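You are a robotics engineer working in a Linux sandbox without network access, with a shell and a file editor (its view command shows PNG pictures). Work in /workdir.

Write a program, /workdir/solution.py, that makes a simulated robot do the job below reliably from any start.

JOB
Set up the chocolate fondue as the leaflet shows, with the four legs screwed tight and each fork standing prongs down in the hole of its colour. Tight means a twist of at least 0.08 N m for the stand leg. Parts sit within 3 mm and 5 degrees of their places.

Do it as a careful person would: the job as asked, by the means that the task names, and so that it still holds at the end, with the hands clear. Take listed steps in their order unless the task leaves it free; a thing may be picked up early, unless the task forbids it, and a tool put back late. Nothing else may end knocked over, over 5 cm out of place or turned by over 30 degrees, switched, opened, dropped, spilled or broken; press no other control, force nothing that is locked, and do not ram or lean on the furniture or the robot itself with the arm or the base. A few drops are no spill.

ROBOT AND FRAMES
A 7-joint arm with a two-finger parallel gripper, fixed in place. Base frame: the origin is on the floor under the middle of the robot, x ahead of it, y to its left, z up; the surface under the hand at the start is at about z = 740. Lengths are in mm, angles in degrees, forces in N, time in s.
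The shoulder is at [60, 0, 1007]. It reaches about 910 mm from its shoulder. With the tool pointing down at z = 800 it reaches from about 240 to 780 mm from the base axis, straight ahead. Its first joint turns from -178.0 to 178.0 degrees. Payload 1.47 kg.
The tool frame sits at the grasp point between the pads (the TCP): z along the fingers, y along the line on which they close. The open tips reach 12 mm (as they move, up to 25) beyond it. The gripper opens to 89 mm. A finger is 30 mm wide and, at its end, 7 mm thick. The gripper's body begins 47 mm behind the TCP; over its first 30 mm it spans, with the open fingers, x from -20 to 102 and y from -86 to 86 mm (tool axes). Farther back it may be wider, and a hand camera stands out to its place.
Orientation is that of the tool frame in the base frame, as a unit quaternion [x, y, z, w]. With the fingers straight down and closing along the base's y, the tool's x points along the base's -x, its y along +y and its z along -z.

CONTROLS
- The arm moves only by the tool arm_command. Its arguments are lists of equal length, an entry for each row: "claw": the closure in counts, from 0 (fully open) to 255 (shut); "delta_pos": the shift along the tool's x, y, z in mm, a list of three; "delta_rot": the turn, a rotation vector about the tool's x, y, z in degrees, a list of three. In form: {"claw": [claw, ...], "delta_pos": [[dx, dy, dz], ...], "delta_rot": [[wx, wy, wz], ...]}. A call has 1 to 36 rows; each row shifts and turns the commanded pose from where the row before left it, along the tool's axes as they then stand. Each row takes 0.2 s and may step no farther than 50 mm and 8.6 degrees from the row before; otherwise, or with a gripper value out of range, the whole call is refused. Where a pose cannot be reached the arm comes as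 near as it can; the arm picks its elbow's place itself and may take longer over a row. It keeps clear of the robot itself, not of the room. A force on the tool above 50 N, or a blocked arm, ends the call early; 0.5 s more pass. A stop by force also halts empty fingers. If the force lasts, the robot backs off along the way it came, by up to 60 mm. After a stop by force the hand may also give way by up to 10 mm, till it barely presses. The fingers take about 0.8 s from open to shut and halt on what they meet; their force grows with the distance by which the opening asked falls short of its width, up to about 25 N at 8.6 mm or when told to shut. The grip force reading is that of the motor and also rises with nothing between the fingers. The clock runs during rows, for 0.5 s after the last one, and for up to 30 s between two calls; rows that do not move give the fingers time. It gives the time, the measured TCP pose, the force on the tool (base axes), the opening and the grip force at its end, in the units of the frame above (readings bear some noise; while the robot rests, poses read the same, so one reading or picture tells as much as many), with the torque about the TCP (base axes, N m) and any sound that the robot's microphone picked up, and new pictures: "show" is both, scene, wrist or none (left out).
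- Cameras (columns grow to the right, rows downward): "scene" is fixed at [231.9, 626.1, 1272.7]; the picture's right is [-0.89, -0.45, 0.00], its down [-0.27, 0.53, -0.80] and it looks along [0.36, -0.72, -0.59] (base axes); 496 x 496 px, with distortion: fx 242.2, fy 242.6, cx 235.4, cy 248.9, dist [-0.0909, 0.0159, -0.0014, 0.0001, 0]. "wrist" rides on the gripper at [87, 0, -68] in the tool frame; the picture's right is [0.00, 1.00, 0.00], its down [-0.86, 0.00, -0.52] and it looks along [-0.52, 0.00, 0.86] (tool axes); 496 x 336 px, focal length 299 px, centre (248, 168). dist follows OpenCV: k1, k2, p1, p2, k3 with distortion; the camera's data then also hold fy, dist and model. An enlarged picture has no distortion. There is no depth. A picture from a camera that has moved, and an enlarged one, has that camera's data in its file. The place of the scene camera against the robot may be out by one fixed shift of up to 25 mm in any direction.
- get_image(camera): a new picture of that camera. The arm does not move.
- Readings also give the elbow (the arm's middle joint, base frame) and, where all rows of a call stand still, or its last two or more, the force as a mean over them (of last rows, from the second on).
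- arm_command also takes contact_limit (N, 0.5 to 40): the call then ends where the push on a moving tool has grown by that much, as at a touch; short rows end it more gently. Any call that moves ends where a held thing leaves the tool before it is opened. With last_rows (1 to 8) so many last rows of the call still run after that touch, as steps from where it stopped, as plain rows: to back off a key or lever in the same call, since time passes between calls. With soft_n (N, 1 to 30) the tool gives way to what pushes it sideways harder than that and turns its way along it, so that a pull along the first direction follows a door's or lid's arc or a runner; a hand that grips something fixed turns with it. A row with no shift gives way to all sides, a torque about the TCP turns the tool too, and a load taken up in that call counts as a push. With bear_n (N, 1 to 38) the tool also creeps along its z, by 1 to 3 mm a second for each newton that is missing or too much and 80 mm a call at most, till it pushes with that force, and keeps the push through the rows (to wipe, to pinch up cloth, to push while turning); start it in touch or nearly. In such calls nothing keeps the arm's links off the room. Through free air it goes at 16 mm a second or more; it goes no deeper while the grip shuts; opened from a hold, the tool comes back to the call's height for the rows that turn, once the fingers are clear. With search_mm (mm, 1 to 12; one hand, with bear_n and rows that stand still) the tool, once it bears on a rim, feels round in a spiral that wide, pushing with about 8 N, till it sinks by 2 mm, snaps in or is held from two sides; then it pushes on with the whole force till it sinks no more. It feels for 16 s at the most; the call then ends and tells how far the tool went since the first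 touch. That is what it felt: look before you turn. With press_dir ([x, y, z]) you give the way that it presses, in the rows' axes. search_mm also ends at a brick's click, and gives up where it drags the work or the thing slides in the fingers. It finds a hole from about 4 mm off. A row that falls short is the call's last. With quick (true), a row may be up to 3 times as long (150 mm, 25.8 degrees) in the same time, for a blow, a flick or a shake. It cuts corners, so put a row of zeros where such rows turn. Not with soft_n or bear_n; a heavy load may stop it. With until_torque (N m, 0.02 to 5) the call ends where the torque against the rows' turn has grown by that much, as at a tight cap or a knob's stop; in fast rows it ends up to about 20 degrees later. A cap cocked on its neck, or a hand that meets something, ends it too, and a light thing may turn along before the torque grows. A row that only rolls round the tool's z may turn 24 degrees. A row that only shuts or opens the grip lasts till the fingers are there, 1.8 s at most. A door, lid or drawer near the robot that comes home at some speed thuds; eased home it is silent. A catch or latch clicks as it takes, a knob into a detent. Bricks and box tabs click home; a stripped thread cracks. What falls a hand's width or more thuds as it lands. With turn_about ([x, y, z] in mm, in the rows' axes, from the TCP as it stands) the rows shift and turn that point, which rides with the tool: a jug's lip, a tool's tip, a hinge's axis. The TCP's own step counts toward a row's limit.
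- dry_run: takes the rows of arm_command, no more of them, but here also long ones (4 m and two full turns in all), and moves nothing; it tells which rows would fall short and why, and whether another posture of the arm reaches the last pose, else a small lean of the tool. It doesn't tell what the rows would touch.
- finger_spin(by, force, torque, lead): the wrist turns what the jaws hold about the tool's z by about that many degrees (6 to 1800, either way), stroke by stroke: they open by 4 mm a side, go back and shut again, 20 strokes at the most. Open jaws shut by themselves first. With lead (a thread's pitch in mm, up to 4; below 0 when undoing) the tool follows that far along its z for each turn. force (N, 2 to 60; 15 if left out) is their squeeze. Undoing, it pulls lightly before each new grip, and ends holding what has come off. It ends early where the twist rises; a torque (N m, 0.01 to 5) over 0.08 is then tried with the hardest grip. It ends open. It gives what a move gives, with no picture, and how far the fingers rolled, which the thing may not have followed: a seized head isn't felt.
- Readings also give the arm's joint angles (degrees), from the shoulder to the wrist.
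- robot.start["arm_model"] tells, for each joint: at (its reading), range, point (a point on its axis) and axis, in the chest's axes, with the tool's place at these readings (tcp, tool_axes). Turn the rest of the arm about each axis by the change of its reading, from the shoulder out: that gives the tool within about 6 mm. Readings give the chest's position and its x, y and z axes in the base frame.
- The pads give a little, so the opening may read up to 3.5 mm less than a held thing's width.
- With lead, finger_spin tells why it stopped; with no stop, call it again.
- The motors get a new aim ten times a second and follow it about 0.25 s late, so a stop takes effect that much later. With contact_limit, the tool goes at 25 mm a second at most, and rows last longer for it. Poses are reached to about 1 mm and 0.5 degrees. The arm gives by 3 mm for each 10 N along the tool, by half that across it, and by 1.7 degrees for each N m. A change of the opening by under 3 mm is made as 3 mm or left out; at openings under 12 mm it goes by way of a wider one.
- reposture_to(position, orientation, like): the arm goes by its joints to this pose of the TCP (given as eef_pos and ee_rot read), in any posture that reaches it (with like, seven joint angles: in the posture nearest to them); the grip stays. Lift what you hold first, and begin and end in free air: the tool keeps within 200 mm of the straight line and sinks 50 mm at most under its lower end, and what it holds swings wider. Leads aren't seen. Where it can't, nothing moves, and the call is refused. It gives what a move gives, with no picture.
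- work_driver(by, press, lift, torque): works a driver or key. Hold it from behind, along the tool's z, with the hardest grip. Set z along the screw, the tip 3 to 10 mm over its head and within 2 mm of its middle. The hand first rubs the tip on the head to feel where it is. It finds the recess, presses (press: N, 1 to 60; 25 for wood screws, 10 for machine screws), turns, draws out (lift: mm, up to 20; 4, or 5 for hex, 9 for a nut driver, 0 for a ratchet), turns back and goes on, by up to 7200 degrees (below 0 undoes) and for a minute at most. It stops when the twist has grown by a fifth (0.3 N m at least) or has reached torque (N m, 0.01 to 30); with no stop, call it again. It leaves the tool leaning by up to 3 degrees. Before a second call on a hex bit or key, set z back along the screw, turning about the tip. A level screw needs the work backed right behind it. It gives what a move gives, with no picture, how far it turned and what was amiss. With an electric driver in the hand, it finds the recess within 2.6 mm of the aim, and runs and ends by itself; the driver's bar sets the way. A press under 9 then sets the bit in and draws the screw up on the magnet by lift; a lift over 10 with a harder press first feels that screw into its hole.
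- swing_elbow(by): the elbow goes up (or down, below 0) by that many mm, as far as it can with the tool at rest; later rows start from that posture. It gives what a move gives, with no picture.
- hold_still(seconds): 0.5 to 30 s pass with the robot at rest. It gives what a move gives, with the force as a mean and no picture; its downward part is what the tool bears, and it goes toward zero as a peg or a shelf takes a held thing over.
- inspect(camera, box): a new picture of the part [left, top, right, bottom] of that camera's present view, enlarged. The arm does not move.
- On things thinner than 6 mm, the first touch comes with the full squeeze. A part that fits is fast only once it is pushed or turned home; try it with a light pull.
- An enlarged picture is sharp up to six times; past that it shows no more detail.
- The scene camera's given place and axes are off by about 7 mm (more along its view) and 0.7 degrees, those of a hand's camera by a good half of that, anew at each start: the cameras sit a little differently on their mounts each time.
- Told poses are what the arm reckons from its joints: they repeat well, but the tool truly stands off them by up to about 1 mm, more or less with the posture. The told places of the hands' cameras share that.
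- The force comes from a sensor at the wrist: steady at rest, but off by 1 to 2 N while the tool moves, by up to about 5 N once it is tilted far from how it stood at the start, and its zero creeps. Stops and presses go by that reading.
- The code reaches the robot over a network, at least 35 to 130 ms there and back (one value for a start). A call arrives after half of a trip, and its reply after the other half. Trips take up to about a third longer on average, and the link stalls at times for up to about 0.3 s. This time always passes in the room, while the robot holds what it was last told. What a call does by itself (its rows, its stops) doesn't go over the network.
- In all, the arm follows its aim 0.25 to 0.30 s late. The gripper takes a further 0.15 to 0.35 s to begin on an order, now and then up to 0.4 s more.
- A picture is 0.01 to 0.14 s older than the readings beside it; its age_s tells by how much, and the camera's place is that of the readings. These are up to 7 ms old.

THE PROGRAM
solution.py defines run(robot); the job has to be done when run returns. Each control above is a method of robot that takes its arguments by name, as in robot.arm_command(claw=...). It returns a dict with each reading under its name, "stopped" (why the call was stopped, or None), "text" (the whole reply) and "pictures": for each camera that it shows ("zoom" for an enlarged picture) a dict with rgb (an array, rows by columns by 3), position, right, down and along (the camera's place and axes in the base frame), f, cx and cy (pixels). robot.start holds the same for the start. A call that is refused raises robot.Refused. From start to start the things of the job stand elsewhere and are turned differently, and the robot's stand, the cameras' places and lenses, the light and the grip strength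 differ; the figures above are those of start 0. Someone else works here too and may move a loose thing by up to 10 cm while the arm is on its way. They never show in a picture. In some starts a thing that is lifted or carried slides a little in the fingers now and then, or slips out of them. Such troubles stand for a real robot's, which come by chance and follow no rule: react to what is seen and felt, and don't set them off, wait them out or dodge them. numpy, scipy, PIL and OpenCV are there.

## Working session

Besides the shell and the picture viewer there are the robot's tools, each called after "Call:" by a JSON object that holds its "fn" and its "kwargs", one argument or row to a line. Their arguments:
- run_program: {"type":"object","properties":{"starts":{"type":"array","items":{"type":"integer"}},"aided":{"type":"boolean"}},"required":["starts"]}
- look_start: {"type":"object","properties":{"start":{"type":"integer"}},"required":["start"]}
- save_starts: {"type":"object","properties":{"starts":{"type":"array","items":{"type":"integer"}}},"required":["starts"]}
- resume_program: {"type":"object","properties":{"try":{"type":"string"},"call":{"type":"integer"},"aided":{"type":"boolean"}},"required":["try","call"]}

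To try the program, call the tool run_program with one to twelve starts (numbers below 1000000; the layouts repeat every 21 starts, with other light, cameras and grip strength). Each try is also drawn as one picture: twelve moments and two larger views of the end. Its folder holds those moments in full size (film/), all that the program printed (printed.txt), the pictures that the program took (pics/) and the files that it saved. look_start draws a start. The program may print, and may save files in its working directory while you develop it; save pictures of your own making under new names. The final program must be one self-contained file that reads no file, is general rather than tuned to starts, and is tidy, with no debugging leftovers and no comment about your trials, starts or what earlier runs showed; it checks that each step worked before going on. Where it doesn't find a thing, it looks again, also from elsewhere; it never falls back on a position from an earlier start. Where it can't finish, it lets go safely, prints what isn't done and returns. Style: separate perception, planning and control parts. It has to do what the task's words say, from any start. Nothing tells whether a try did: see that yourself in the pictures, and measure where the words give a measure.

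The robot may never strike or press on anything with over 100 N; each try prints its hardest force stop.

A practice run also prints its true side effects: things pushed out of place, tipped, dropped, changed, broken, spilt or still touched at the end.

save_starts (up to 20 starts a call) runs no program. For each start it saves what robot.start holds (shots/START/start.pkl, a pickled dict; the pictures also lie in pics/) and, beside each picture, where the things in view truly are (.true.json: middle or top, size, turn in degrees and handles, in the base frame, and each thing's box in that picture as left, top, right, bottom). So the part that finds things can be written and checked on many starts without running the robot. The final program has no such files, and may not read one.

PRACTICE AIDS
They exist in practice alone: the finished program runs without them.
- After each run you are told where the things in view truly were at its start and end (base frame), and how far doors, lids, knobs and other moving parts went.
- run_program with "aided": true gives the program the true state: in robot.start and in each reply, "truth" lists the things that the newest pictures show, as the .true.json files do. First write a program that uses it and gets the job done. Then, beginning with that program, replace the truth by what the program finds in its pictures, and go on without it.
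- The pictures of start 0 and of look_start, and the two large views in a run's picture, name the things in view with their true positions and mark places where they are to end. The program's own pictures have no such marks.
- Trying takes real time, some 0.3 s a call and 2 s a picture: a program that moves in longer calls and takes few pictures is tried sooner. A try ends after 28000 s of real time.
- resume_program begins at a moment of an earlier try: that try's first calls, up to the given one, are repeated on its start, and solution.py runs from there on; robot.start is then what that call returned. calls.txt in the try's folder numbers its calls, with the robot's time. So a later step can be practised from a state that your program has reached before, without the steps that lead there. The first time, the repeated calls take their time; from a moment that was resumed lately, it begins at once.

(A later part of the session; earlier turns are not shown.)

```bash
cd /workdir; ls runs | tail -30; cat tr.sh; wc -l src/*.py; for r in runs/028_*; do echo "== $r"; cat $r/printed.txt | tail -5; grep -E "TROUBLE|SEARCHED|lowered|drop|Drop" $r/log.txt | head -20; done
```

```text
026_start2007
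026_start2008
026_start2009
026_start2010
026_start2011
026_start2012
027_start2013
027_start2014
027_start2015
027_start2016
027_start2017
027_start2018
027_start2019
027_start2020
027_start2021
027_start2022
027_start2023
027_start2024
028_start156
028_start157
028_start158
028_start159
028_start160
028_start161
028_start162
028_start163
028_start164
028_start165
028_start166
028_start167
#!/bin/bash
for d in "$@"; do echo "== $d"; grep -A${A:-0} --no-group-separator "TROUBLE\|CRASH\|END {\|REFUSED\|board \[\|Error" runs/$d/log.txt | sed "s/  */ /g; s/\[ /[/g; s/'//g; s/fill, //; s/install, //" | cut -c1-${W:-170}; done
   142 src/00_base.py
    59 src/10_dims.py
   298 src/20_vision.py
   396 src/22_parts.py
   299 src/25_board.py
   164 src/27_strays.py
   101 src/30_kin.py
   251 src/35_plan.py
   289 src/37_grasp.py
   124 src/38_seats.py
   132 src/40_arm.py
   257 src/45_eyes.py
   229 src/50_hands.py
   145 src/60_job.py
  2886 total
== runs/028_start156
 103  187.7 lowered -1.1 touch [ 72.  63. -58. 142. -14. -68.  54.]
 137  239.4 lowered -0.2 touch [49. 42.  4. 77. -3. 60.  4.]
 167  388.4 TROUBLE the leg is not where it was | ['fill', 'install', 'approach'] [610.8  64.2 829.1] w28.0
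 200  451.6 SEARCHED leg [655.2  28.4 749.6] [651.3  77.7 749.1] tilt92  cpu 97
 232  501.8 lowered 0.2 touch [ -22.   63.   25.   78.   46.   88. -135.]
 269  554.8 lowered -0.2 touch [37. 43. 10. 78. -8. 61.  0.]
 314  727.4 lowered -0.4 touch [  -7.   43.   21.   94.  -23.   46. -114.]
 346  787.0 lowered -2.2 touch [-26.  44.  56. 142.  31. -49. -48.]
 383  842.7 lowered -0.2 touch [ 39.  27.  14. 103.  -8.  50.   9.]
 431 1014.8 lowered -2.2 touch [ 66.  75. -52.  75. -16.  68. 116.]
 467 1068.3 lowered 0.1 touch [ 32.  27.  13. 103.  -7.  50.   0.]
 470 1156.4 TROUBLE the leg does not screw down | ['fill', 'install', 'seat', 'screw_down'] [470.4 389.2 842.4] w16.0
 487 1177.2 lowered -0.2 touch [  40.   46.  -38.   86.   30.   58. -105.]
 532 1242.8 lowered -0.0 touch [ 31.  27.  14. 104.  -8.  50.   1.]
 576 1402.9 lowered 0.5 touch [50. 38. -3. 93.  3. 49. -3.]
 617 1456.1 lowered 6.8 touch [ 45.  31.   3. 104.  -2.  37.   1.]
 667 1540.4 lowered 1.3 touch [54. 32. -1. 91. -0. 57.  5.]
 704 1591.0 lowered 9.4 touch [60. 29. -9. 91.  1. 54. 34.]
 714 1603.5 TROUBLE the pot does not sit right | ['fill', 'install', 'seat'] [ 440.8  418.5 1007.4] w88.8
 747 1648.7 lowered 0.9 touch [ 41.  22. -18. 119.  10.  40.  -1.]
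== runs/028_start157
 101  177.6 lowered 0.3 touch [40. 40.  8. 83. -6. 58.  4.]
 152  350.9 lowered -0.6 touch [ -36.   58.   35.   90.   34.   75. -132.]
 187  399.6 lowered 0.7 touch [30. 40. 11. 82. -8. 58. -2.]
 239  587.2 lowered -0.3 touch [ 35.  53. -34.  74.  35. 101.   6.]
 277  638.0 lowered 1.0 touch [ 68.  27. -25. 106.  14.  51.  -8.]
 318  790.4 TROUBLE the arm was stopped: stopped in row 7: the held thing left the tool; the commanded pose is now the measured one | ['fill', 'install', 'put_down', 'put_down', 'bring', 'follow'] [647.8 486.2 903.6] w0.0
 393  915.3 SEARCHED leg [651.4 469.2 881.2] [596.4 490.2 753.1] tilt95  cpu 119
 425  965.8 lowered -1.1 touch [  -4.   53.   24.   74.   -7.   67. -130.]
 457 1022.6 lowered -0.5 touch [ -42.   62.   44.   90.   26.   72. -127.]
 489 1069.5 lowered 0.7 touch [ 21.  26.  19. 106. -11.  50.  -0.]
 539 1237.2 lowered -0.1 touch [39. 36.  4. 98. -3. 47. -1.]
 582 1291.1 lowered 0.5 touch [ 41.  30.   1. 108.  -0.  34.  -3.]
 627 1358.8 lowered 4.3 touch [ 33.  30.  17.  95. -10.  57.   9.]
 668 1430.1 lowered -0.9 touch [ 45.  29.   4.  92. -10.  54.  52.]
 677 1439.7 TROUBLE the pot does not sit right | ['fill', 'install', 'seat'] [ 468.2  369.3 1007.3] w88.9
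 714 1487.1 lowered 0.6 touch [ 13.  11. -14. 136.   8.  34.   2.]
 745 1533.7 lowered 0.3 touch [40. 27.  9. 93. -6. 60.  5.]
 772 1569.1 TROUBLE the arm was stopped: stopped in row 6: the held thing left the tool; the commanded pose is now the measured one | ['fill', 'install', 'seat', 'insert', 'bring', 'follow'] [460.4 180.8 864.2] w0.0
 811 1627.9 SEARCHED lid [459.2 179.  832.4] [433.4 142.7 760. ] tilt0  cpu 163
 841 1677.0 lowered 0.2 touch [37. 25.  6. 89. -3. 66. -2.]
== runs/028_start158
  97  183.2 lowered 0.3 touch [ -90.   52.   17.   83.   25.   94. -145.]
 132  233.3 lowered 0.3 touch [-41.  43.   5.  77.  -4.  60.  -2.]
 181  393.5 lowered -1.1 touch [-11.  48. -19. 103. -49.  87. 148.]
 210  437.0 lowered 0.2 touch [-46.  40.   2.  81.  -1.  59.   4.]
 261  613.6 lowered -0.8 touch [-119.   55.   21.   91.   26.  104. -149.]
 289  657.7 lowered 0.2 touch [-51.  28.  17. 102. -11.  51.   4.]
 340  834.8 lowered -0.6 touch [-101.   58.   33.   83.   13.   90. -138.]
 367  876.3 lowered 0.2 touch [-48.  25.   5. 106.  -2.  49.   5.]
 413 1049.0 lowered 0.8 touch [-30.  38. -12.  95.  10.  48.   1.]
 450 1096.3 lowered 0.3 touch [-25.  42. -19.  87.  16.  58.  -2.]
 501 1169.5 lowered 0.8 touch [-47.  37.  15.  84. -10.  60.  33.]
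 543 1225.5 lowered -0.3 touch [-39.  31.   4.  87.  -3.  62.  14.]
 583 1279.3 lowered 0.5 touch [-43.  35.   3.  72.  -1.  81.   8.]
 619 1328.6 lowered -0.1 touch [-32.  46.   6.  78.  -5.  56.   8.]
 658 1384.0 lowered -0.0 touch [-49.  40.  -6.  89.   5.  51. -10.]
 703 1443.8 lowered 0.1 touch [-20.  34.  -8. 101.   7.  46.  31.]
 740 1496.1 lowered 0.5 touch [-35.  29. -20. 110.  15.  44. -30.]
== runs/028_start159
  90  167.1 TROUBLE the leg is not in the grip | ['fill', 'install', 'take', 'check_grip'] [ 541.9 -405.7  770.2] w0.0
 168  296.0 SEARCHED leg [ 546.7 -386.7  749.8] [ 612.5 -425.6  749.6] tilt90  cpu 98
 199  343.0 lowered 0.3 touch [ 22.  44.  24.  87. -13.  91.  10.]
 234  392.2 lowered 0.0 touch [ 13.  36. -14.  89.  11.  55.  -4.]
 281  558.6 lowered -0.6 touch [-13.  16. -12. 137.   9.  21.  -6.]
 318  618.5 lowered -0.8 touch [ 37.  42.  27.  96. -44.  94. -19.]
 354  669.5 lowered -0.2 touch [  8.  37. -17.  88.  12.  57. -12.]
 404  844.0 lowered -0.3 touch [ -85.   53.   61.  108.  -28.   65. -116.]
 437  903.7 lowered -0.3 touch [ -58.   56.   18.   76.   24.   97. -143.]
 475  956.9 lowered -0.5 touch [-30.  25.  35. 111. -19.  48.  15.]
 527 1136.2 lowered 0.1 touch [-62.  48.  25.  85.  16.  87.  42.]
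 562 1185.0 lowered -0.1 touch [-37.  26.  33. 110. -18.  50.   6.]
 610 1345.5 lowered 3.1 touch [ -0.  33.  -2. 102.   1.  45.  -3.]
 655 1407.1 lowered -0.1 touch [ 0. 35. -2. 96.  1. 53. -2.]
 697 1469.3 lowered 1.8 touch [-14.  31.   8.  92.  -4.  56. -34.]
 742 1531.0 lowered -0.2 touch [ 7. 34. -8. 84.  5. 64. 58.]
 779 1583.2 lowered 4.6 touch [ 6. 22. -9. 93.  4. 66. -4.]
 786 1592.5 lowered -0.1 touch [ 6. 22. -9. 94.  4. 64. -4.]
 825 1646.2 lowered -0.5 touch [ 8. 38.  5. 92. -4. 49. 29.]
 866 1704.5 lowered -0.4 touch [-11.  39.  -7.  92.   6.  50.  -5.]
== runs/028_start160
 103  202.9 lowered -2.8 touch [ -0.  55. -27.  89. -40.  79. 135.]
 139  258.2 lowered 0.7 touch [-10.  41.  19.  82. -14.  60.  12.]
 189  433.4 lowered -0.2 touch [-60.  49.  29.  82. -15. 104.  13.]
 227  488.0 lowered 0.3 touch [-17.  40.  17.  83. -13.  58.   4.]
 274  658.4 lowered -3.8 touch [ -72.   37.   21.  101.    1.   69. -132.]
 311  734.4 lowered 1.9 touch [ 10.  57.  55. 139.  17. -62. -50.]
 346  786.3 lowered 0.7 touch [ 27.  27. -26. 106.  16.  50.  -6.]
 386  957.9 lowered 1.1 touch [ -71.   32.   17.  108.    8.   63. -140.]
 420 1035.0 lowered -1.7 touch [  -3.   78.   59.   79.    6.   72. -113.]
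 450 1084.9 lowered 1.0 touch [ 16.  26. -23. 106.  13.  50. -12.]
 497 1250.7 lowered 0.2 touch [ 1. 36. -2. 97.  2. 47. -1.]
 535 1302.6 lowered 7.9 touch [ 0. 34. -1. 97.  1. 48. -1.]
 586 1387.6 lowered 0.9 touch [ 4. 30.  2. 94. -1. 56.  6.]
 632 1452.0 lowered 0.1 touch [ 15.  40. -24.  76.  17.  68.  95.]
 673 1513.8 lowered 0.5 touch [-3. 25.  3. 88. -2. 66.  2.]
 715 1573.2 lowered 0.0 touch [ 15.  38.  -3.  93.   2.  50. -47.]
 754 1633.4 lowered 0.8 touch [  0.  42. -19.  88.  16.  52.  -7.]
 797 1692.4 lowered 0.3 touch [ 21.  30.  -9. 108.   7.  43.  24.]
 836 1751.2 lowered 0.6 touch [  8.  31. -23. 108.  16.  45. -39.]
== runs/028_start161
  97  191.8 lowered -0.2 touch [-24.  50.  46.  95. -28.  93.  17.]
 129  238.5 lowered 0.2 touch [ 42.  43.  19.  79. -15.  61.   4.]
 178  412.2 lowered -1.6 touch [ 69.  60. -43. 101. -31.  76. 135.]
 213  464.4 lowered -0.1 touch [ 36.  40.  17.  83. -13.  58.  10.]
 258  639.3 lowered 0.6 touch [ 35.  29.  33. 117. -25.  48. -30.]
 294  705.5 lowered -0.3 touch [ 29.  51.  -9.  80. -28.  94. 146.]
 325  751.7 lowered 1.6 touch [ 51.  26.   6. 104.  -4.  50.  -1.]
 371  925.1 lowered 1.5 touch [ -14.   35.   11.  102.    7.   69. -137.]
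 408 1008.1 lowered -0.8 touch [ -23.   49.   11.   92.   29.  100. -152.]
 446 1062.5 lowered 0.2 touch [ 31.  26.  20. 106. -11.  50.  10.]
 494 1233.9 lowered -0.3 touch [56. 37. -5. 96.  4. 47.  4.]
 534 1285.3 lowered -0.6 touch [54. 38. -2. 91.  3. 54.  5.]
 589 1371.4 lowered 0.6 touch [55. 32.  3. 92. -2. 56. 14.]
 626 1423.0 lowered -1.0 touch [ 65.  41. -20.  74.  14.  68.  89.]
 663 1477.9 lowered 4.8 touch [48. 25.  6. 88. -3. 66. -7.]
 676 1493.0 lowered 0.5 touch [47. 25.  6. 89. -3. 66. -7.]
 713 1545.5 lowered 0.0 touch [ 67.  40.  -2.  88.   2.  51. -42.]
 756 1606.2 lowered -0.3 touch [ 50.  40. -15.  90.  12.  51. -15.]
 797 1662.5 lowered 0.1 touch [ 65.  32.   1. 104.  -1.  44.  36.]
 834 1715.8 lowered 0.1 touch [ 48.  28. -10. 111.   7.  42. -26.]
== runs/028_start162
  98  184.8 lowered -0.3 touch [ -4.  26.  -9. 112.   3.  82.  -2.]
 134  233.4 lowered 0.6 touch [10. 38.  2. 85. -2. 57.  0.]
 184  406.0 lowered -1.0 touch [ -80.   62.   28.   84.   44.   85. -137.]
 217  456.4 lowered 0.8 touch [ -6.  36.  14.  89. -10.  56.  13.]
 264  629.6 lowered -3.7 touch [ -40.   26.   10.  118.  -14.   33. -117.]
 295  686.8 lowered -1.3 touch [ -81.   62.   30.   84.   42.   85. -136.]
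 330  739.4 lowered 0.6 touch [ -4.  25.  20. 108. -11.  49.   9.]
 376  910.3 lowered 2.1 touch [  3.  61. -48.  75.  25.  84. 116.]
 407  970.2 lowered -0.5 touch [-20.  34.  23. 106. -23.  93.  -4.]
 444 1021.3 lowered 0.3 touch [  1.  21.   5. 112.  -2.  47.   9.]
 485 1184.4 lowered 0.4 touch [  9.  34.  -1. 102.   1.  45.  10.]
 525 1238.0 lowered 1.1 touch [ 11.  32.  -2. 101.   2.  46.  10.]
 556 1290.8 TROUBLE the fingers met something on their way to the ring | ['fill', 'install', 'take'] [ 407.  -267.   777.8] w40.8
 601 1358.0 SEARCHED ring [ 416.3 -213.7  746.8] [ 469.3 -268.1  746.8] tilt0  cpu 135
 601 1358.0 TROUBLE the ring was moved | ['fill', 'install', 'review'] [ 355.7 -194.4  980.5] w88.4
 645 1426.9 lowered 7.1 touch [ 8. 32.  8. 90. -5. 58. 33.]
 686 1485.7 lowered 10.0 touch [ 16.  23. -14.  98.   8.  59.   1.]
 727 1544.9 lowered 0.9 touch [14. 23. -6. 93.  3. 65. 24.]
 763 1597.1 lowered 0.3 touch [21. 42.  2. 86. -1. 52. -5.]
 803 1656.0 lowered -0.7 touch [  2.  34. -10.  99.   7.  47.  -9.]
== runs/028_start163
  96  184.4 lowered -2.0 touch [ 36.  52. -49. 144. -12. -65.  41.]
 134  242.6 lowered 1.3 touch [40. 41.  5. 81. -4. 59. -0.]
 179  434.2 lowered -5.6 touch [ 51.  71. -64. 129. -20. -63.  68.]
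 204  477.7 TROUBLE the arm was stopped: stopped in row 18: the held thing left the tool; the commanded pose is now the measured one | ['fill', 'install', 'seat', 'insert', 'bring', 'follow'] [577.4 385.9 858.2] w0.0
 239  539.2 SEARCHED leg [577.6 385.  825.8] [589.2 388.2 771.5] tilt92 B cpu 103
 273  588.0 lowered 0.4 touch [ 10.  42.   4.  92.  -8.  44. -35.]
 304  642.3 lowered -4.0 touch [ -54.   60.   31.   83.   37.   78. -131.]
 342  699.7 lowered 0.5 touch [ 28.  43.  13.  78. -10.  61.  11.]
 382  868.2 TROUBLE the arm was stopped: stopped in row 14: the held thing left the tool; the commanded pose is now the measured one | ['fill', 'install', 'put_down', 'put_down', 'bring', 'follow'] [607.6 -67.8 785.5] w0.0
 415  928.7 SEARCHED leg [614.2 -78.7 764.1] [630.3 -60.2 749.2] tilt92  cpu 143
 450  988.6 lowered -7.2 touch [-42.  81.  71. 128.  21. -65. -79.]
 482 1040.9 lowered 0.5 touch [ 30.  25.  14. 106.  -8.  49.   2.]
 528 1219.1 lowered 0.3 touch [113.  40. -18.  93.  17.  59. 118.]
 561 1280.7 lowered -3.3 touch [139.  57. -21.  82. -44.  83. 134.]
 599 1338.8 lowered 0.6 touch [ 57.  29. -25. 104.  14.  51.  -6.]
 648 1518.3 lowered -0.0 touch [34. 37.  7. 95. -6. 48. -3.]
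 684 1571.1 lowered 0.7 touch [ 48.  39. -10.  89.   7.  56. -11.]
 732 1642.0 lowered 0.8 touch [50. 36. -7. 86.  5. 59. 25.]
 777 1712.5 lowered 10.3 touch [  1.  60.  64.  64. -31.  80. -84.]
 787 1728.8 lowered 9.6 touch [  1.  60.  63.  65. -30.  79. -85.]
== runs/028_start164
  95  177.5 lowered -1.3 touch [ 28.  40. -22. 149.  55. -51.  16.]
 128  226.9 lowered -0.5 touch [-5. 39.  8. 83. -6. 58.  5.]
 182  409.3 lowered 2.0 touch [-33.  18.  30. 133.  -7.  36.  53.]
 216  467.2 lowered -1.0 touch [ -36.   55.   15.   80.   29.  104. -147.]
 254  520.8 lowered -0.4 touch [-6. 40. -0. 82.  0. 58. -5.]
 298  695.4 lowered -0.2 touch [-47.  14.  39. 145.  44.  16. -99.]
 334  757.6 lowered 1.1 touch [ 29.  48. -14.  88. -27.  96. 147.]
 371  809.6 lowered -0.3 touch [  3.  24.  -2. 107.   2.  48.   1.]
 419  981.8 lowered 0.1 touch [-11.  61. -30.  76. -15.  93. 137.]
 457 1036.9 lowered -0.2 touch [-25.  26.  20. 106. -12.  50.   2.]
 507 1204.0 lowered 3.0 touch [ 0. 36. -4. 98.  3. 46. -4.]
 545 1259.5 lowered 5.3 touch [ 3. 37. -7. 92.  5. 54. -6.]
 593 1350.4 lowered 0.6 touch [-12.  28.  17.  98.  -9.  56.  -6.]
 637 1408.8 lowered 10.7 touch [  5.  38. -12.  75.   8.  68.  98.]
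 675 1466.2 lowered 6.7 touch [ 4. 26. -8. 87.  4. 68. -4.]
 687 1479.1 lowered 6.7 touch [ 4. 26. -8. 86.  4. 68. -4.]
 699 1492.2 lowered 6.8 touch [ 4. 26. -8. 86.  4. 68. -4.]
 709 1503.1 lowered 6.7 touch [ 4. 26. -8. 86.  4. 68. -4.]
 722 1517.6 lowered 4.9 touch [ 4. 25. -8. 88.  4. 67. -5.]
 735 1531.5 lowered 6.6 touch [ 4. 26. -8. 86.  4. 68. -4.]
== runs/028_start165
  96  190.5 lowered 2.0 touch [-75.  42.  30.  93.  -2.  84.  28.]
 124  235.0 lowered 0.8 touch [ -2.  39.  17.  85. -13.  58.   3.]
 177  410.0 lowered 0.7 touch [-11.  37. -23. 106.  21.  36. -65.]
 210  468.6 lowered -1.3 touch [ 15.  59. -55. 135. -16. -61.  51.]
 247  524.5 lowered 0.3 touch [ 3. 35.  1. 90. -1. 55.  4.]
 302  707.7 lowered -0.6 touch [ -43.   41.   14.   93.   -5.   52. -128.]
 337  771.4 lowered -0.7 touch [-88.  84.  74. 132.  20. -70. -83.]
 368  824.2 lowered 0.7 touch [ -3.  24.  18. 108. -10.  49.   4.]
 419 1010.9 lowered 7.0 touch [ -47.   69.   16.   46.   11.   95. -138.]
 450 1076.5 lowered -0.8 touch [  5.  49. -42. 136. -13. -58.  36.]
 471 1109.5 TROUBLE the arm was stopped: stopped in row 13: the held thing left the tool; the commanded pose is now the measured one | ['fill', 'install', 'seat', 'insert', 'bring', 'follow'] [ 391.1 -138.8  823.9] w0.0
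 510 1192.6 SEARCHED leg [ 391.  -138.8  791.6] [ 358.3 -190.6  749.1] tilt92  cpu 141
 523 1247.6 TROUBLE the leg is not where it was | ['fill', 'install', 'approach'] [ 330.6 -116.1  810.7] w28.5
 555 1322.3 SEARCHED leg [ 358.3 -190.6  749.1] [344.4 -99.6 749. ] tilt92  cpu 212
 584 1382.9 lowered -3.3 touch [ -54.   48.  -13.   96.   64.   96. -150.]
 615 1430.4 lowered 0.5 touch [-10.  22.  15. 111.  -8.  48.  10.]
 669 1607.7 lowered 0.6 touch [ 14.  34.  -7. 102.   6.  44.   5.]
 711 1667.2 lowered 5.8 touch [12. 34. -6. 96.  4. 53.  5.]
 753 1735.8 lowered 0.4 touch [ -1.  29.   4.  96.  -2.  55. -11.]
 796 1799.5 lowered 0.2 touch [  7.  27.  -5.  94.   4.  60. -15.]
== runs/028_start166
  99  190.9 lowered -0.3 touch [ 19.  30. -41. 118.  60.  74.  32.]
 136  244.4 lowered 0.0 touch [ 33.  41.  17.  82. -13.  59.   8.]
 187  419.5 lowered -0.7 touch [ 84.  48.  -9.  76.  -9.  93. -20.]
 217  462.7 lowered -0.1 touch [ 53.  43. -20.  80.  15.  60. -14.]
 268  648.4 lowered -9.2 FREE [-42.  40.  33. 101.  11.  74.  43.]
 302  697.8 lowered -0.3 touch [ 25.  27.  24. 106. -14.  50.  10.]
 352  868.0 lowered -0.5 touch [-19.  50.  -1.  82.  35. 100.  28.]
 384  913.6 lowered 1.2 touch [ 22.  26.  18. 105. -11.  50.  -0.]
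 431 1079.2 lowered 3.6 touch [ 55.  38. -15.  95.  12.  49. -10.]
 472 1140.2 lowered 0.3 touch [ 16.  44.  34.  90. -27.  59.  14.]
 526 1222.5 lowered 0.6 touch [ 52.  40. -10.  79.   8.  62.  56.]
 571 1281.8 lowered 10.6 touch [ 62.  39. -25.  76.  17.  69.  51.]
 613 1342.4 lowered 0.8 touch [38. 26.  5. 87. -3. 67. -1.]
 653 1396.3 lowered -0.0 touch [ 46.  41.  13.  89. -10.  52.   2.]
 692 1450.2 lowered -0.2 touch [29. 42. -0. 86.  0. 52. -2.]
 733 1506.4 lowered -0.1 touch [ 61.  29.  -6. 108.   4.  44.  22.]
 772 1562.2 lowered -0.8 touch [ 47.  32. -20. 105.  15.  45. -40.]
== runs/028_start167
 101  200.6 lowered 0.1 touch [-33.  43.  18.  89.  16.  79.  42.]
 135  252.8 lowered 1.0 touch [ 35.  44.  17.  77. -14.  61.   8.]
 186  429.0 lowered -1.8 touch [ -44.   69.   32.   72.   40.   87. -130.]
 218  478.3 lowered 0.6 touch [ 21.  47.  28.  75. -22.  63.   5.]
 272  671.7 lowered -0.8 touch [-90. 100.  80. 102. -31.  65. -89.]
 308  728.5 lowered 1.2 touch [ 30.  28.  20. 102. -12.  51.   8.]
 362  913.2 lowered -8.4 FREE [ -18.   57.   18.   67.    9.   84. -139.]
 397  977.6 lowered -1.1 touch [-54.  74.  66. 137.  17. -69. -68.]
 432 1034.5 lowered 0.5 touch [ 25.  29.  16. 102. -10.  51.  -0.]
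 484 1204.7 lowered 3.5 touch [43. 39.  0. 92. -0. 49. -3.]
 521 1265.2 lowered 0.1 touch [43. 38. -0. 92.  1. 50. -4.]
 563 1330.6 lowered 0.7 touch [40. 33. 10. 90. -6. 58.  6.]
 606 1391.1 lowered 8.4 touch [ 51.  44. -13.  66.   9.  73.  83.]
 644 1467.5 lowered 0.8 touch [47. 29. -6. 83.  3. 68. 10.]
 677 1518.9 lowered -0.3 touch [56. 42.  2. 85. -2. 52. -3.]
 709 1572.8 lowered -0.6 touch [34. 46. -7. 80.  6. 55. -5.]
 745 1626.7 lowered -0.1 touch [ 49.  31.   7. 106.  -5.  44.  28.]
 786 1691.0 lowered -0.6 touch [ 48.  35. -21. 101.  17.  47. -41.]
```

```bash
cd /workdir; W=200 ./tr.sh $(ls runs | grep 028_) ; cat build.py
```

```text
== 028_start156
 64 131.7 board [466.7 449.3 739.9 0. 0. 48.3] mount [-1.6 -1.9 -7.3 0.1 -0.5 0.2] []
 167 388.4 TROUBLE the leg is not where it was | [approach] [610.8 64.2 829.1] w28.0
 470 1156.4 TROUBLE the leg does not screw down | [seat, screw_down] [470.4 389.2 842.4] w16.0
 714 1603.5 TROUBLE the pot does not sit right | [seat] [440.8 418.5 1007.4] w88.8
1368 2557.4 END {} 0 cpu 227
== 028_start157
 64 131.8 board [499.8 399.2 739.8 0. 0. 45. ] mount [0.2 2.8 -3.2 0.2 -0.1 0.2] []
 318 790.4 TROUBLE the arm was stopped: stopped in row 7: the held thing left the tool; the commanded pose is now the measured one | [put_down, put_down, bring, follow] [647.8 486.2 903.6] w0.0
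 677 1439.7 TROUBLE the pot does not sit right | [seat] [468.2 369.3 1007.3] w88.9
 772 1569.1 TROUBLE the arm was stopped: stopped in row 6: the held thing left the tool; the commanded pose is now the measured one | [seat, insert, bring, follow] [460.4 180.8 864.2] w0.0
1421 2497.1 END {} 0 cpu 232
== 028_start158
 69 140.1 board [520.6 -388.1 739.9 0. 0. -47.5] mount [0.6 1.3 -1.1 0.1 -0.1 0.3] []
1077 1986.7 END {} 0 cpu 184
== 028_start159
 67 135.2 board [635.5 -20.6 740.3 0. 0. -0.1] mount [-1.3 -3.4 -1.7 0.5 0.2 0.4] []
 90 167.1 TROUBLE the leg is not in the grip | [take, check_grip] [541.9 -405.7 770.2] w0.0
1341 2380.1 END {} 0 cpu 241
== 028_start160
 68 148.0 board [653.1 -1.9 739.9 0. 0. -0.6] mount [-0.8 3.2 -0.8 0.2 0.3 0. ] []
1162 2260.2 END {} 0 cpu 219
== 028_start161
 64 131.3 board [427.4 471.1 740.1 0. 0. 45.1] mount [-0.1 -4.3 0.6 -0.1 -0.2 -0.7] []
 73 153.9 REFUSED reposture_to it found no way there; nothing moved
1213 2259.1 END {} 0 cpu 235
== 028_start162
 63 128.7 board [633.8 90.6 739.5 0. 0. -1.9] mount [2. -0.2 -14.8 0.5 -0.2 0.1] []
 556 1290.8 TROUBLE the fingers met something on their way to the ring | [take] [407. -267. 777.8] w40.8
 601 1358.0 TROUBLE the ring was moved | [review] [355.7 -194.4 980.5] w88.4
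1257 2313.2 END {} 0 cpu 210
== 028_start163
 66 135.9 board [523.5 385.2 739.9 0. 0. 46.2] mount [1.5 2.9 2.7 0.3 -0.5 -0.1] []
 204 477.7 TROUBLE the arm was stopped: stopped in row 18: the held thing left the tool; the commanded pose is now the measured one | [seat, insert, bring, follow] [577.4 385.9 858.2] w0.0
 382 868.2 TROUBLE the arm was stopped: stopped in row 14: the held thing left the tool; the commanded pose is now the measured one | [put_down, put_down, bring, follow] [607.6 -67.8 785.5] w0.0
 789 1733.4 TROUBLE the pot does not go in | [seat, insert] [557.7 417.8 922.8] w8.0
1402 2683.7 END {} 0 cpu 270
== 028_start164
 61 122.5 board [651.9 -27.1 740.3 0. 0. -0.5] mount [-1.4 -0.5 -4.9 0.4 -0.1 0.2] []
1285 2334.1 END {} 0 cpu 219
== 028_start165
 67 140.2 board [634.2 79.4 739.9 0. 0. -0. ] mount [-0. -1.6 1.9 0.3 0.2 0. ] []
 471 1109.5 TROUBLE the arm was stopped: stopped in row 13: the held thing left the tool; the commanded pose is now the measured one | [seat, insert, bring, follow] [391.1 -138.8 823.9] w0.0
 523 1247.6 TROUBLE the leg is not where it was | [approach] [330.6 -116.1 810.7] w28.5
1377 2674.2 END {} 0 cpu 320
== 028_start166
 64 129.4 board [499.8 403.6 740. 0. 0. 45.3] mount [-0.8 -0. -4.3 -0.1 0.2 0.1] []
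1149 2096.5 END {} 0 cpu 197
== 028_start167
 64 139.0 board [506.3 416. 740. 0. 0. 45.9] mount [2.9 0.1 -5. 0.2 0.1 0.5] []
1127 2221.8 END {} 0 cpu 202
import glob,sys
s=''.join(open(f).read() for f in sorted(glob.glob('/workdir/src/*.py'))).rstrip('\n')+'\n'
open('/workdir/sol.py','w').write(s)
if len(sys.argv)>1:
    for a in sys.argv[1:]:
        if a!='final': s+='\n\n'+open(f'/workdir/{a}.py').read()
    open('/workdir/solution.py','w').write(s)
```

```bash
cd /workdir; cat src/00_base.py src/10_dims.py src/40_arm.py src/60_job.py
```

```text
"""Sets up the chocolate fondue: legs, holder, tea light, ring, pot, lid, dishes, forks.

Lengths are in mm and angles in degrees. A pose is a 4 x 4 matrix. A part's frame has its origin
in the middle of its underside (a fork's at the prong tips) and z along its axis. The board's
frame has x toward the fork blocks and y to the left.
"""
import heapq
import itertools
from contextlib import suppress
from dataclasses import dataclass, field, replace

import cv2
import numpy as np
from scipy.optimize import least_squares, linear_sum_assignment
from scipy.spatial import cKDTree
from scipy.spatial.transform import Rotation

# ======================================================================================
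# Geometry
# ======================================================================================

X, Y, Z = np.eye(3)


def unit(v):
    v = np.asarray(v, float)
    return v / np.maximum(np.linalg.norm(v, axis=-1, keepdims=True), 1e-9)


def dot(a, b):
    return np.sum(a * b, axis=-1)


def pose(rotation=np.eye(3), position=np.zeros(3)):
    """A pose, or an array of poses, from rotation matrices and positions."""
    rotation, position = np.asarray(rotation, float), np.asarray(position, float)
    result = np.zeros(np.broadcast_shapes(rotation.shape[:-2], position.shape[:-1]) + (4, 4))
    result[..., :3, :3], result[..., :3, 3], result[..., 3, 3] = rotation, position, 1
    return result


def shift(x=0.0, y=0.0, z=0.0):
    return pose(position=np.stack(np.broadcast_arrays(x, y, z), -1))


def turn(axis, angle):
    vector = np.multiply.outer(angle, axis)
    matrices = Rotation.from_rotvec(vector.reshape(-1, 3), degrees=True).as_matrix()
    return pose(matrices.reshape(vector.shape + (3,)))


def inverse(t):
    back = np.swapaxes(t[..., :3, :3], -1, -2)
    return pose(back, -(back @ t[..., :3, 3:])[..., 0])


def apply(t, points):
    moved = np.asarray(points, float) @ np.swapaxes(t[..., :3, :3], -1, -2)
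    return moved + (t[:3, 3] if t.ndim == 2 else t[..., None, :3, 3])


def frame(z, x, position=np.zeros(3)):
    """The pose with this z axis whose x axis is as near to x as it can be."""
    z = unit(z)
    x = unit(x - z * dot(x, z))
    return pose(np.column_stack([x, np.cross(z, x), z]), position)


def nudge(six):
    """The pose given by three shifts and a rotation vector."""
    return pose(Rotation.from_rotvec(six[3:], degrees=True).as_matrix(), six[:3])


def rotation_vector(t):
    return Rotation.from_matrix(t[:3, :3]).as_rotvec(degrees=True)


def heading(v):
    return np.degrees(np.arctan2(v[1], v[0]))


def direction(angle):
    return np.stack([np.cos(np.radians(angle)), np.sin(np.radians(angle)), 0 * angle], -1)


def angle_between(a, b):
    return np.degrees(np.arccos(np.clip(dot(unit(a), unit(b)), -1, 1)))


def wrap(angle, period=360):
    return (angle + period / 2) % period - period / 2


def distance(a, b):
    """The level distance between the origins of two poses."""
    return np.linalg.norm(a[..., :2, 3] - b[..., :2, 3], axis=-1)


def is_near(a, b, length, angle):
    miss = inverse(a) @ b
    return np.linalg.norm(miss[:3, 3]) < length and np.linalg.norm(rotation_vector(miss)) < angle


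def blend(a, b, share):
    """The pose that lies this share of the way from a to b."""
    rotation = a @ nudge(np.r_[0, 0, 0, share * rotation_vector(inverse(a) @ b)])
    return pose(rotation[:3, :3], a[:3, 3] + share * (b[:3, 3] - a[:3, 3]))


def steps(a, b, length, angle):
    """Poses from a (left out) to b, no farther apart than this length and angle."""
    count = max(np.linalg.norm(b[:3, 3] - a[:3, 3]) / length,
                np.linalg.norm(rotation_vector(inverse(a) @ b)) / angle, 1)
    count = int(np.ceil(count))
    return [blend(a, b, (i + 1) / count) for i in range(count)]


def grid(*axes):
    return [a.ravel() for a in np.meshgrid(*axes, indexing="ij")]


def span(limit, step):
    """Values from -limit to limit, zero among them."""
    count = int(limit / step)
    return step * np.arange(-count, count + 1.0)


class Trouble(Exception):
    """A step did not go as planned."""


class NotFound(Trouble):
    """A search of the whole table did not turn up a part."""


class Missing(Trouble):
    """A part is not where it was last seen."""

    def __init__(self, part):
        super().__init__(f"the {part.kind.name} is not where it was")
        self.part = part


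# ======================================================================================
# Dimensions of the hand and of the parts
# ======================================================================================

TABLE = 740.0
FULL_OPENING = 88.9
RELEASE = 9.0           # how much wider than a part the fingers open to let it go
CAMERA_IN_TOOL = frame([-0.517, 0, 0.856], Y, [86.5, 0, -67.4])

BOARD_HALF = (90.0, 172.0)
BOARD_TOP, SEAT_FLOOR = 22.0, 16.0
BLOCK_TOP = 84.0
BLOCK_X, BLOCK_Y = (60.5, 86.5), (67.0, 169.0)
STUDS = [(40.0, 40.0), (40.0, -40.0), (-40.0, 40.0), (-40.0, -40.0)]
STUD_TOP = 30.0
DISH_SEATS = [(17.7, 126.7), (17.7, -126.7), (-52.5, 126.7), (-52.5, -126.7)]
HOLES = [(73.5, side * y) for side in (1, -1) for y in (84.2, 118.3, 152.4)]

MAT_END = -450.0

LEG_SHOULDER = 70.0
THREAD_PITCH, THREAD_LENGTH = 1.0, 4.0
HANDLE_WIDTH = 12.0     # of a fork
FORK_REST_HEIGHT = 24.0
FORK_FOOT = 24.0        # the height of the bottom of the fork holes


def tip_depth(opening):
    """How far the finger tips reach beyond the TCP: they swing forward as they close."""
    return np.sqrt(55.0 ** 2 - (35.5 - (FULL_OPENING - opening) / 2) ** 2) - 30.0


def finger_boxes(opening):
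    """The fingers as boxes (low corner, high corner) in the tool frame."""
    y, tip = opening / 2, tip_depth(opening)
    swing = 0.13 * opening
    one = np.array([[[-15, y, tip - 40], [15, y + 7, tip]],
                    [[-8, y, tip - 42], [8, y + 14, tip - 8]],
                    [[-14, y - 1, tip - 53], [14, y + 17, tip - 40]],
                    [[-14, y * 0.6, tip - 72], [14, y + 27, tip - 50]],
                    [[-8, y * 0.6, tip - 76 - swing], [8, y + 53 - swing, tip - 55]]])
    other = one.copy()
    other[:, :, 1] = -one[:, ::-1, 1]
    return np.concatenate([one, other])


BODY_BOXES = np.array([[[-22, -52, -80], [25, 52, -47]],
                       [[-30, -52, -120], [31, 52, -80]],
                       [[-38, -48, -185], [38, 48, -120]],
                       [[-57, -18, -122], [-30, 18, -81]],
                       [[30, -8, -128], [80, 8, -88]],
                       [[72, -22, -102], [103, 22, -64]]], float)


def corners(boxes):
    pick = np.array(list(itertools.product((0, 1), repeat=3)))
    return boxes[:, pick, np.arange(3)]



# ======================================================================================
# Control: the arm and the gripper
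# ======================================================================================


def claw_for(opening):
    return int(round(255 * (1 - min(opening / FULL_OPENING, 1))))


class Arm:
    """The robot, moved by poses of its tool."""

    def __init__(self, robot):
        self.robot, self.claw = robot, 0
        self.note(robot.start)

    def note(self, reply):
        self.tool = pose(Rotation.from_quat(reply["ee_rot"]).as_matrix(), reply["eef_pos"])
        self.joints, self.force = np.array(reply["joint angles"]), np.array(reply["wrist_force"])
        self.opening, self.stopped, self.steady = reply["gripper_width"], reply.get("stopped"), False
        return reply

    def rows(self, poses, **options):
        """Sends the tool through these poses, one to a row; False if it was stopped on the way."""
        for first in range(0, len(poses), 36):
            part = poses[first:first + 36]
            part = steps(self.tool, part[0], 45, 8) + part[1:] if len(part) < 30 else part
            moves = [inverse(a) @ b for a, b in zip([self.tool] + part, part)]
            self.note(self.robot.arm_command(
                claw=[self.claw] * len(part), delta_pos=[m[:3, 3].tolist() for m in moves],
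                delta_rot=[rotation_vector(m).tolist() for m in moves], **options))
            if self.stopped:
                return False
        return True

    def follow(self, poses):
        if not self.rows(poses):
            raise Trouble(f"the arm was stopped: {self.stopped}")

    def line(self, goal):
        self.follow(steps(self.tool, goal, 12, 6))

    def align(self, goal):
        """Goes to a pose nearby, and takes out what the arm falls short by."""
        for _ in range(4):
            if is_near(self.tool, goal, 0.45, 0.3):
                return
            self.follow(steps(self.tool, goal, 12, 6) + [goal])
        if np.linalg.norm(self.tool[:3, 3] - goal[:3, 3]) > 3:
            raise Trouble("the arm does not reach its aim")

    def feel(self, goal, pace, force):
        """Goes toward a pose by `pace` mm a row till it meets this force; whether it did."""
        return not self.rows(steps(self.tool, goal, pace, 2), contact_limit=force)

    def grip(self, opening):
        """Drives the fingers to this opening; 0 grips as hard as they can."""
        if claw_for(opening) != self.claw:
            self.claw = claw_for(opening)
            self.rows([self.tool])

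    def rest(self):
        if not self.steady:
            self.note(self.robot.hold_still(seconds=0.5))
            self.steady = True

    def settle_in(self, force, width):
        """Bears straight down with this force, and feels round this far for a way in."""
        self.rows([self.tool] * 3, bear_n=force, search_mm=width, press_dir=(-self.tool[2, :3]).tolist())

    def spin(self, angle, torque):
        """Screws what is between the fingers down or, below 0, up; returns how far they rolled."""
        reply = self.note(self.robot.finger_spin(by=angle, lead=float(np.sign(angle)) * THREAD_PITCH, torque=torque))
        self.claw = claw_for(self.opening)
        return abs(reply["fingers rolled"])

    def reposture(self, target, like):
        try:
            self.note(self.robot.reposture_to(position=target[:3, 3].tolist(), like=like.tolist(),
                                              orientation=Rotation.from_matrix(target[:3, :3]).as_quat().tolist()))
        except self.robot.Refused:
            return False
        if self.stopped:
            raise Trouble(f"the arm was stopped: {self.stopped}")
        return True


class Pilot:
    """Takes the empty hand from place to place without touching anything."""

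    HOME = shift(430, 0, ALOFT) @ DOWN

    def __init__(self, arm):
        self.arm = arm

    def go(self, goal, points, posture=None):
        """Goes to the goal, to end in about this posture or else in an easy one."""
        arm, hand = self.arm, hand_boxes(self.arm.opening)
        wanted = easiest_posture(goal) if posture is None else posture
        if wanted is None:
            raise Trouble("a pose is out of reach")
        route = find_route(arm.tool, arm.joints, goal, points, hand)
        if route is None or (strain(route[1]) > strain(wanted) + 25 if posture is None
                             else np.abs(route[1] - wanted).max() > 20):
            back = find_escape(goal, wanted, points, hand)
            if back:
                self.rise(points)
                self.take_posture(back[0][-1], back[1])
                route = find_route(arm.tool, arm.joints, goal, points, hand)
                if route is None or np.abs(route[1] - wanted).max() > 20:
                    route = back[0][::-1], wanted
        if route is None or track(arm.joints, route[0]) is None:
            raise Trouble("there is no clear way")
        arm.follow(route[0])

    def rise(self, points, load=NO_LOAD):
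        """Goes up into free air."""
        arm = self.arm
        way = find_escape(arm.tool, arm.joints, points, np.concatenate([hand_boxes(arm.opening), load]))
        arm.follow(way[0] if way else steps(arm.tool, shift(z=max(ALOFT - arm.tool[2, 3], 0)) @ arm.tool, 15, 6))

    def take_posture(self, tool, joints):
        """Changes the arm's posture: directly, or else by way of easy poses round the robot."""
        here, there = bearing_of(self.arm.tool[:3, 3]), bearing_of(tool[:3, 3])
        for bearing in (here, (here + there) / 2, there, 0.7 * there, 0.3 * there):
            if self.arm.reposture(tool, joints):
                return
            home = turn(Z, bearing) @ self.HOME
            self.arm.reposture(home, easiest_posture(home))
        raise Trouble("the arm can't change its posture")


# ======================================================================================
# The job
# ======================================================================================


class Job:
    """Fills the seats in the leaflet's order, and recovers from what goes wrong."""

    ATTEMPTS = 8
    NEEDS = {TEA_LIGHT: [HOLDER], RING: [LEG, TEA_LIGHT], POT: [RING], LID: [POT]}

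    def __init__(self, robot):
        self.arm = Arm(robot)
        self.pilot = Pilot(self.arm)
        self.eyes = Eyes(robot, self.arm, self.pilot)
        self.hands = Hands(self.arm, self.pilot, self.eyes)
        self.left = {seat.name: "not begun" for seat in SEATS}

    @property
    def scene(self):
        return self.eyes.scene

    def run(self):
        self.eyes.start()
        for kind, seats in itertools.groupby(SEATS, key=lambda seat: seat.kind):
            needed = [other.name for other in SEATS if other.kind in self.NEEDS.get(kind, [])]
            for seat in 2 * list(seats):
                if seat.name in self.left and not any(name in self.left for name in needed):
                    self.fill(seat)

    def fill(self, seat):
        for _ in range(self.ATTEMPTS):
            try:
                self.install(self.choose(seat), seat)
                del self.left[seat.name]
                return
            except NotFound as trouble:
                self.left[seat.name] = str(trouble)
                return
            except Trouble as trouble:
                self.left[seat.name] = str(trouble)
                self.recover(trouble)

    def choose(self, seat):
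        """The loose part that is to go into this seat."""
        scene = self.scene
        for searched in (False, True):
            if searched:
                self.eyes.search(seat.kind, colour=None if seat.hole is None else scene.hole_colours[seat.hole])
            parts = scene.loose(seat.kind)
            if seat.kind is FORK:
                parts = [fork for fork in [fork_for(seat.hole, parts, scene.hole_colours)] if fork]
            if parts:
                return min(parts, key=lambda part: (part.floor == TABLE and not part.askew, not upright(part.at),
                                                    np.linalg.norm(part.middle - SHOULDER)))
        for pot in scene.loose(POT):
            if seat.kind is LEG and not pot.moves:
                self.put_aside(pot)
                return self.choose(seat)
        raise NotFound(f"no {seat.kind.name} was found")

    def install(self, part, seat):
        """Moves the part, by way of the table if need be, into its seat."""
        self.eyes.review(part)
        if part.kind is not LEG and sits(part.kind, part.at, seat.place(self.scene)):
            part.placed = True
            return None
        for _ in range(8):
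            if part.kind is RING and not (part.keyed or part.askew):
                self.eyes.find_sockets(part)
            plan, ends = plan_move(self.scene, part, seat)
            if plan is None:
                self.put_aside(nearest_blocker(self.scene, part))
            elif self.hands.approach(part, plan):
                self.hands.take(part, plan.grasp)
                if ends:
                    return self.seat(part, seat, plan.target)
                self.put_down(part, plan.target)
        raise Trouble(f"the {part.kind.name} can't be taken so that it goes in")

    def put_aside(self, part):
        """Moves a part that is in the way of another."""
        plan = part and plan_aside(self.scene, part)
        if not plan:
            raise Trouble("there is no room to take it")
        if self.hands.approach(part, plan):
            self.hands.take(part, plan.grasp)
            self.put_down(part, plan.target)

    def put_down(self, part, target=None):
        self.hands.put_down(target)
        part.moves += part.kind is not LEG or not upright(part.at)
        if not self.eyes.confirm(part):
            raise Missing(part)

    def seat(self, part, seat, target):
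        """Puts the held part into its seat, lets go and checks that it sits there."""
        place = self.hands.insert(seat, target)
        if part.kind is LEG:
            self.hands.screw_down(place)
        part.at, part.placed = place, True
        self.hands.let_go()
        if not self.eyes.check_seat(part, place) and part.kind is not LEG:
            part.placed, part.askew = False, not part.kind.is_rod
            raise Trouble(f"the {seat.name} does not sit right")

    def recover(self, trouble):
        """Frees the hand, makes sure of the board and looks for a part that went missing."""
        hands = self.hands
        lost = trouble.part if isinstance(trouble, Missing) else hands.part
        if hands.holds():
            with suppress(Trouble):
                self.put_down(lost)
                lost = None
        if lost is not None:
            lost.at = hands.held_at if hands.part else lost.at
            self.scene.parts.remove(lost)
        with suppress(Trouble):
            self.clear_hand()
            self.eyes.check_board()
        if lost is not None:
            with suppress(Trouble):
                self.eyes.find_again(lost)

    def clear_hand(self):
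        """Sets down what is still held, and goes up into free air."""
        if self.hands.holds():
            self.hands.set_down()
        if self.hands.part:
            self.hands.open()
        self.pilot.rise(self.eyes.obstacles())


def run(robot):
    job = Job(robot)
    try:
        job.run()
    except (Trouble, robot.Refused) as trouble:
        print(f"Gave up: {trouble}")
    with suppress(Trouble, robot.Refused):
        job.clear_hand()
    for name, reason in job.left.items():
        print(f"Not done: the {name} ({reason})")
```

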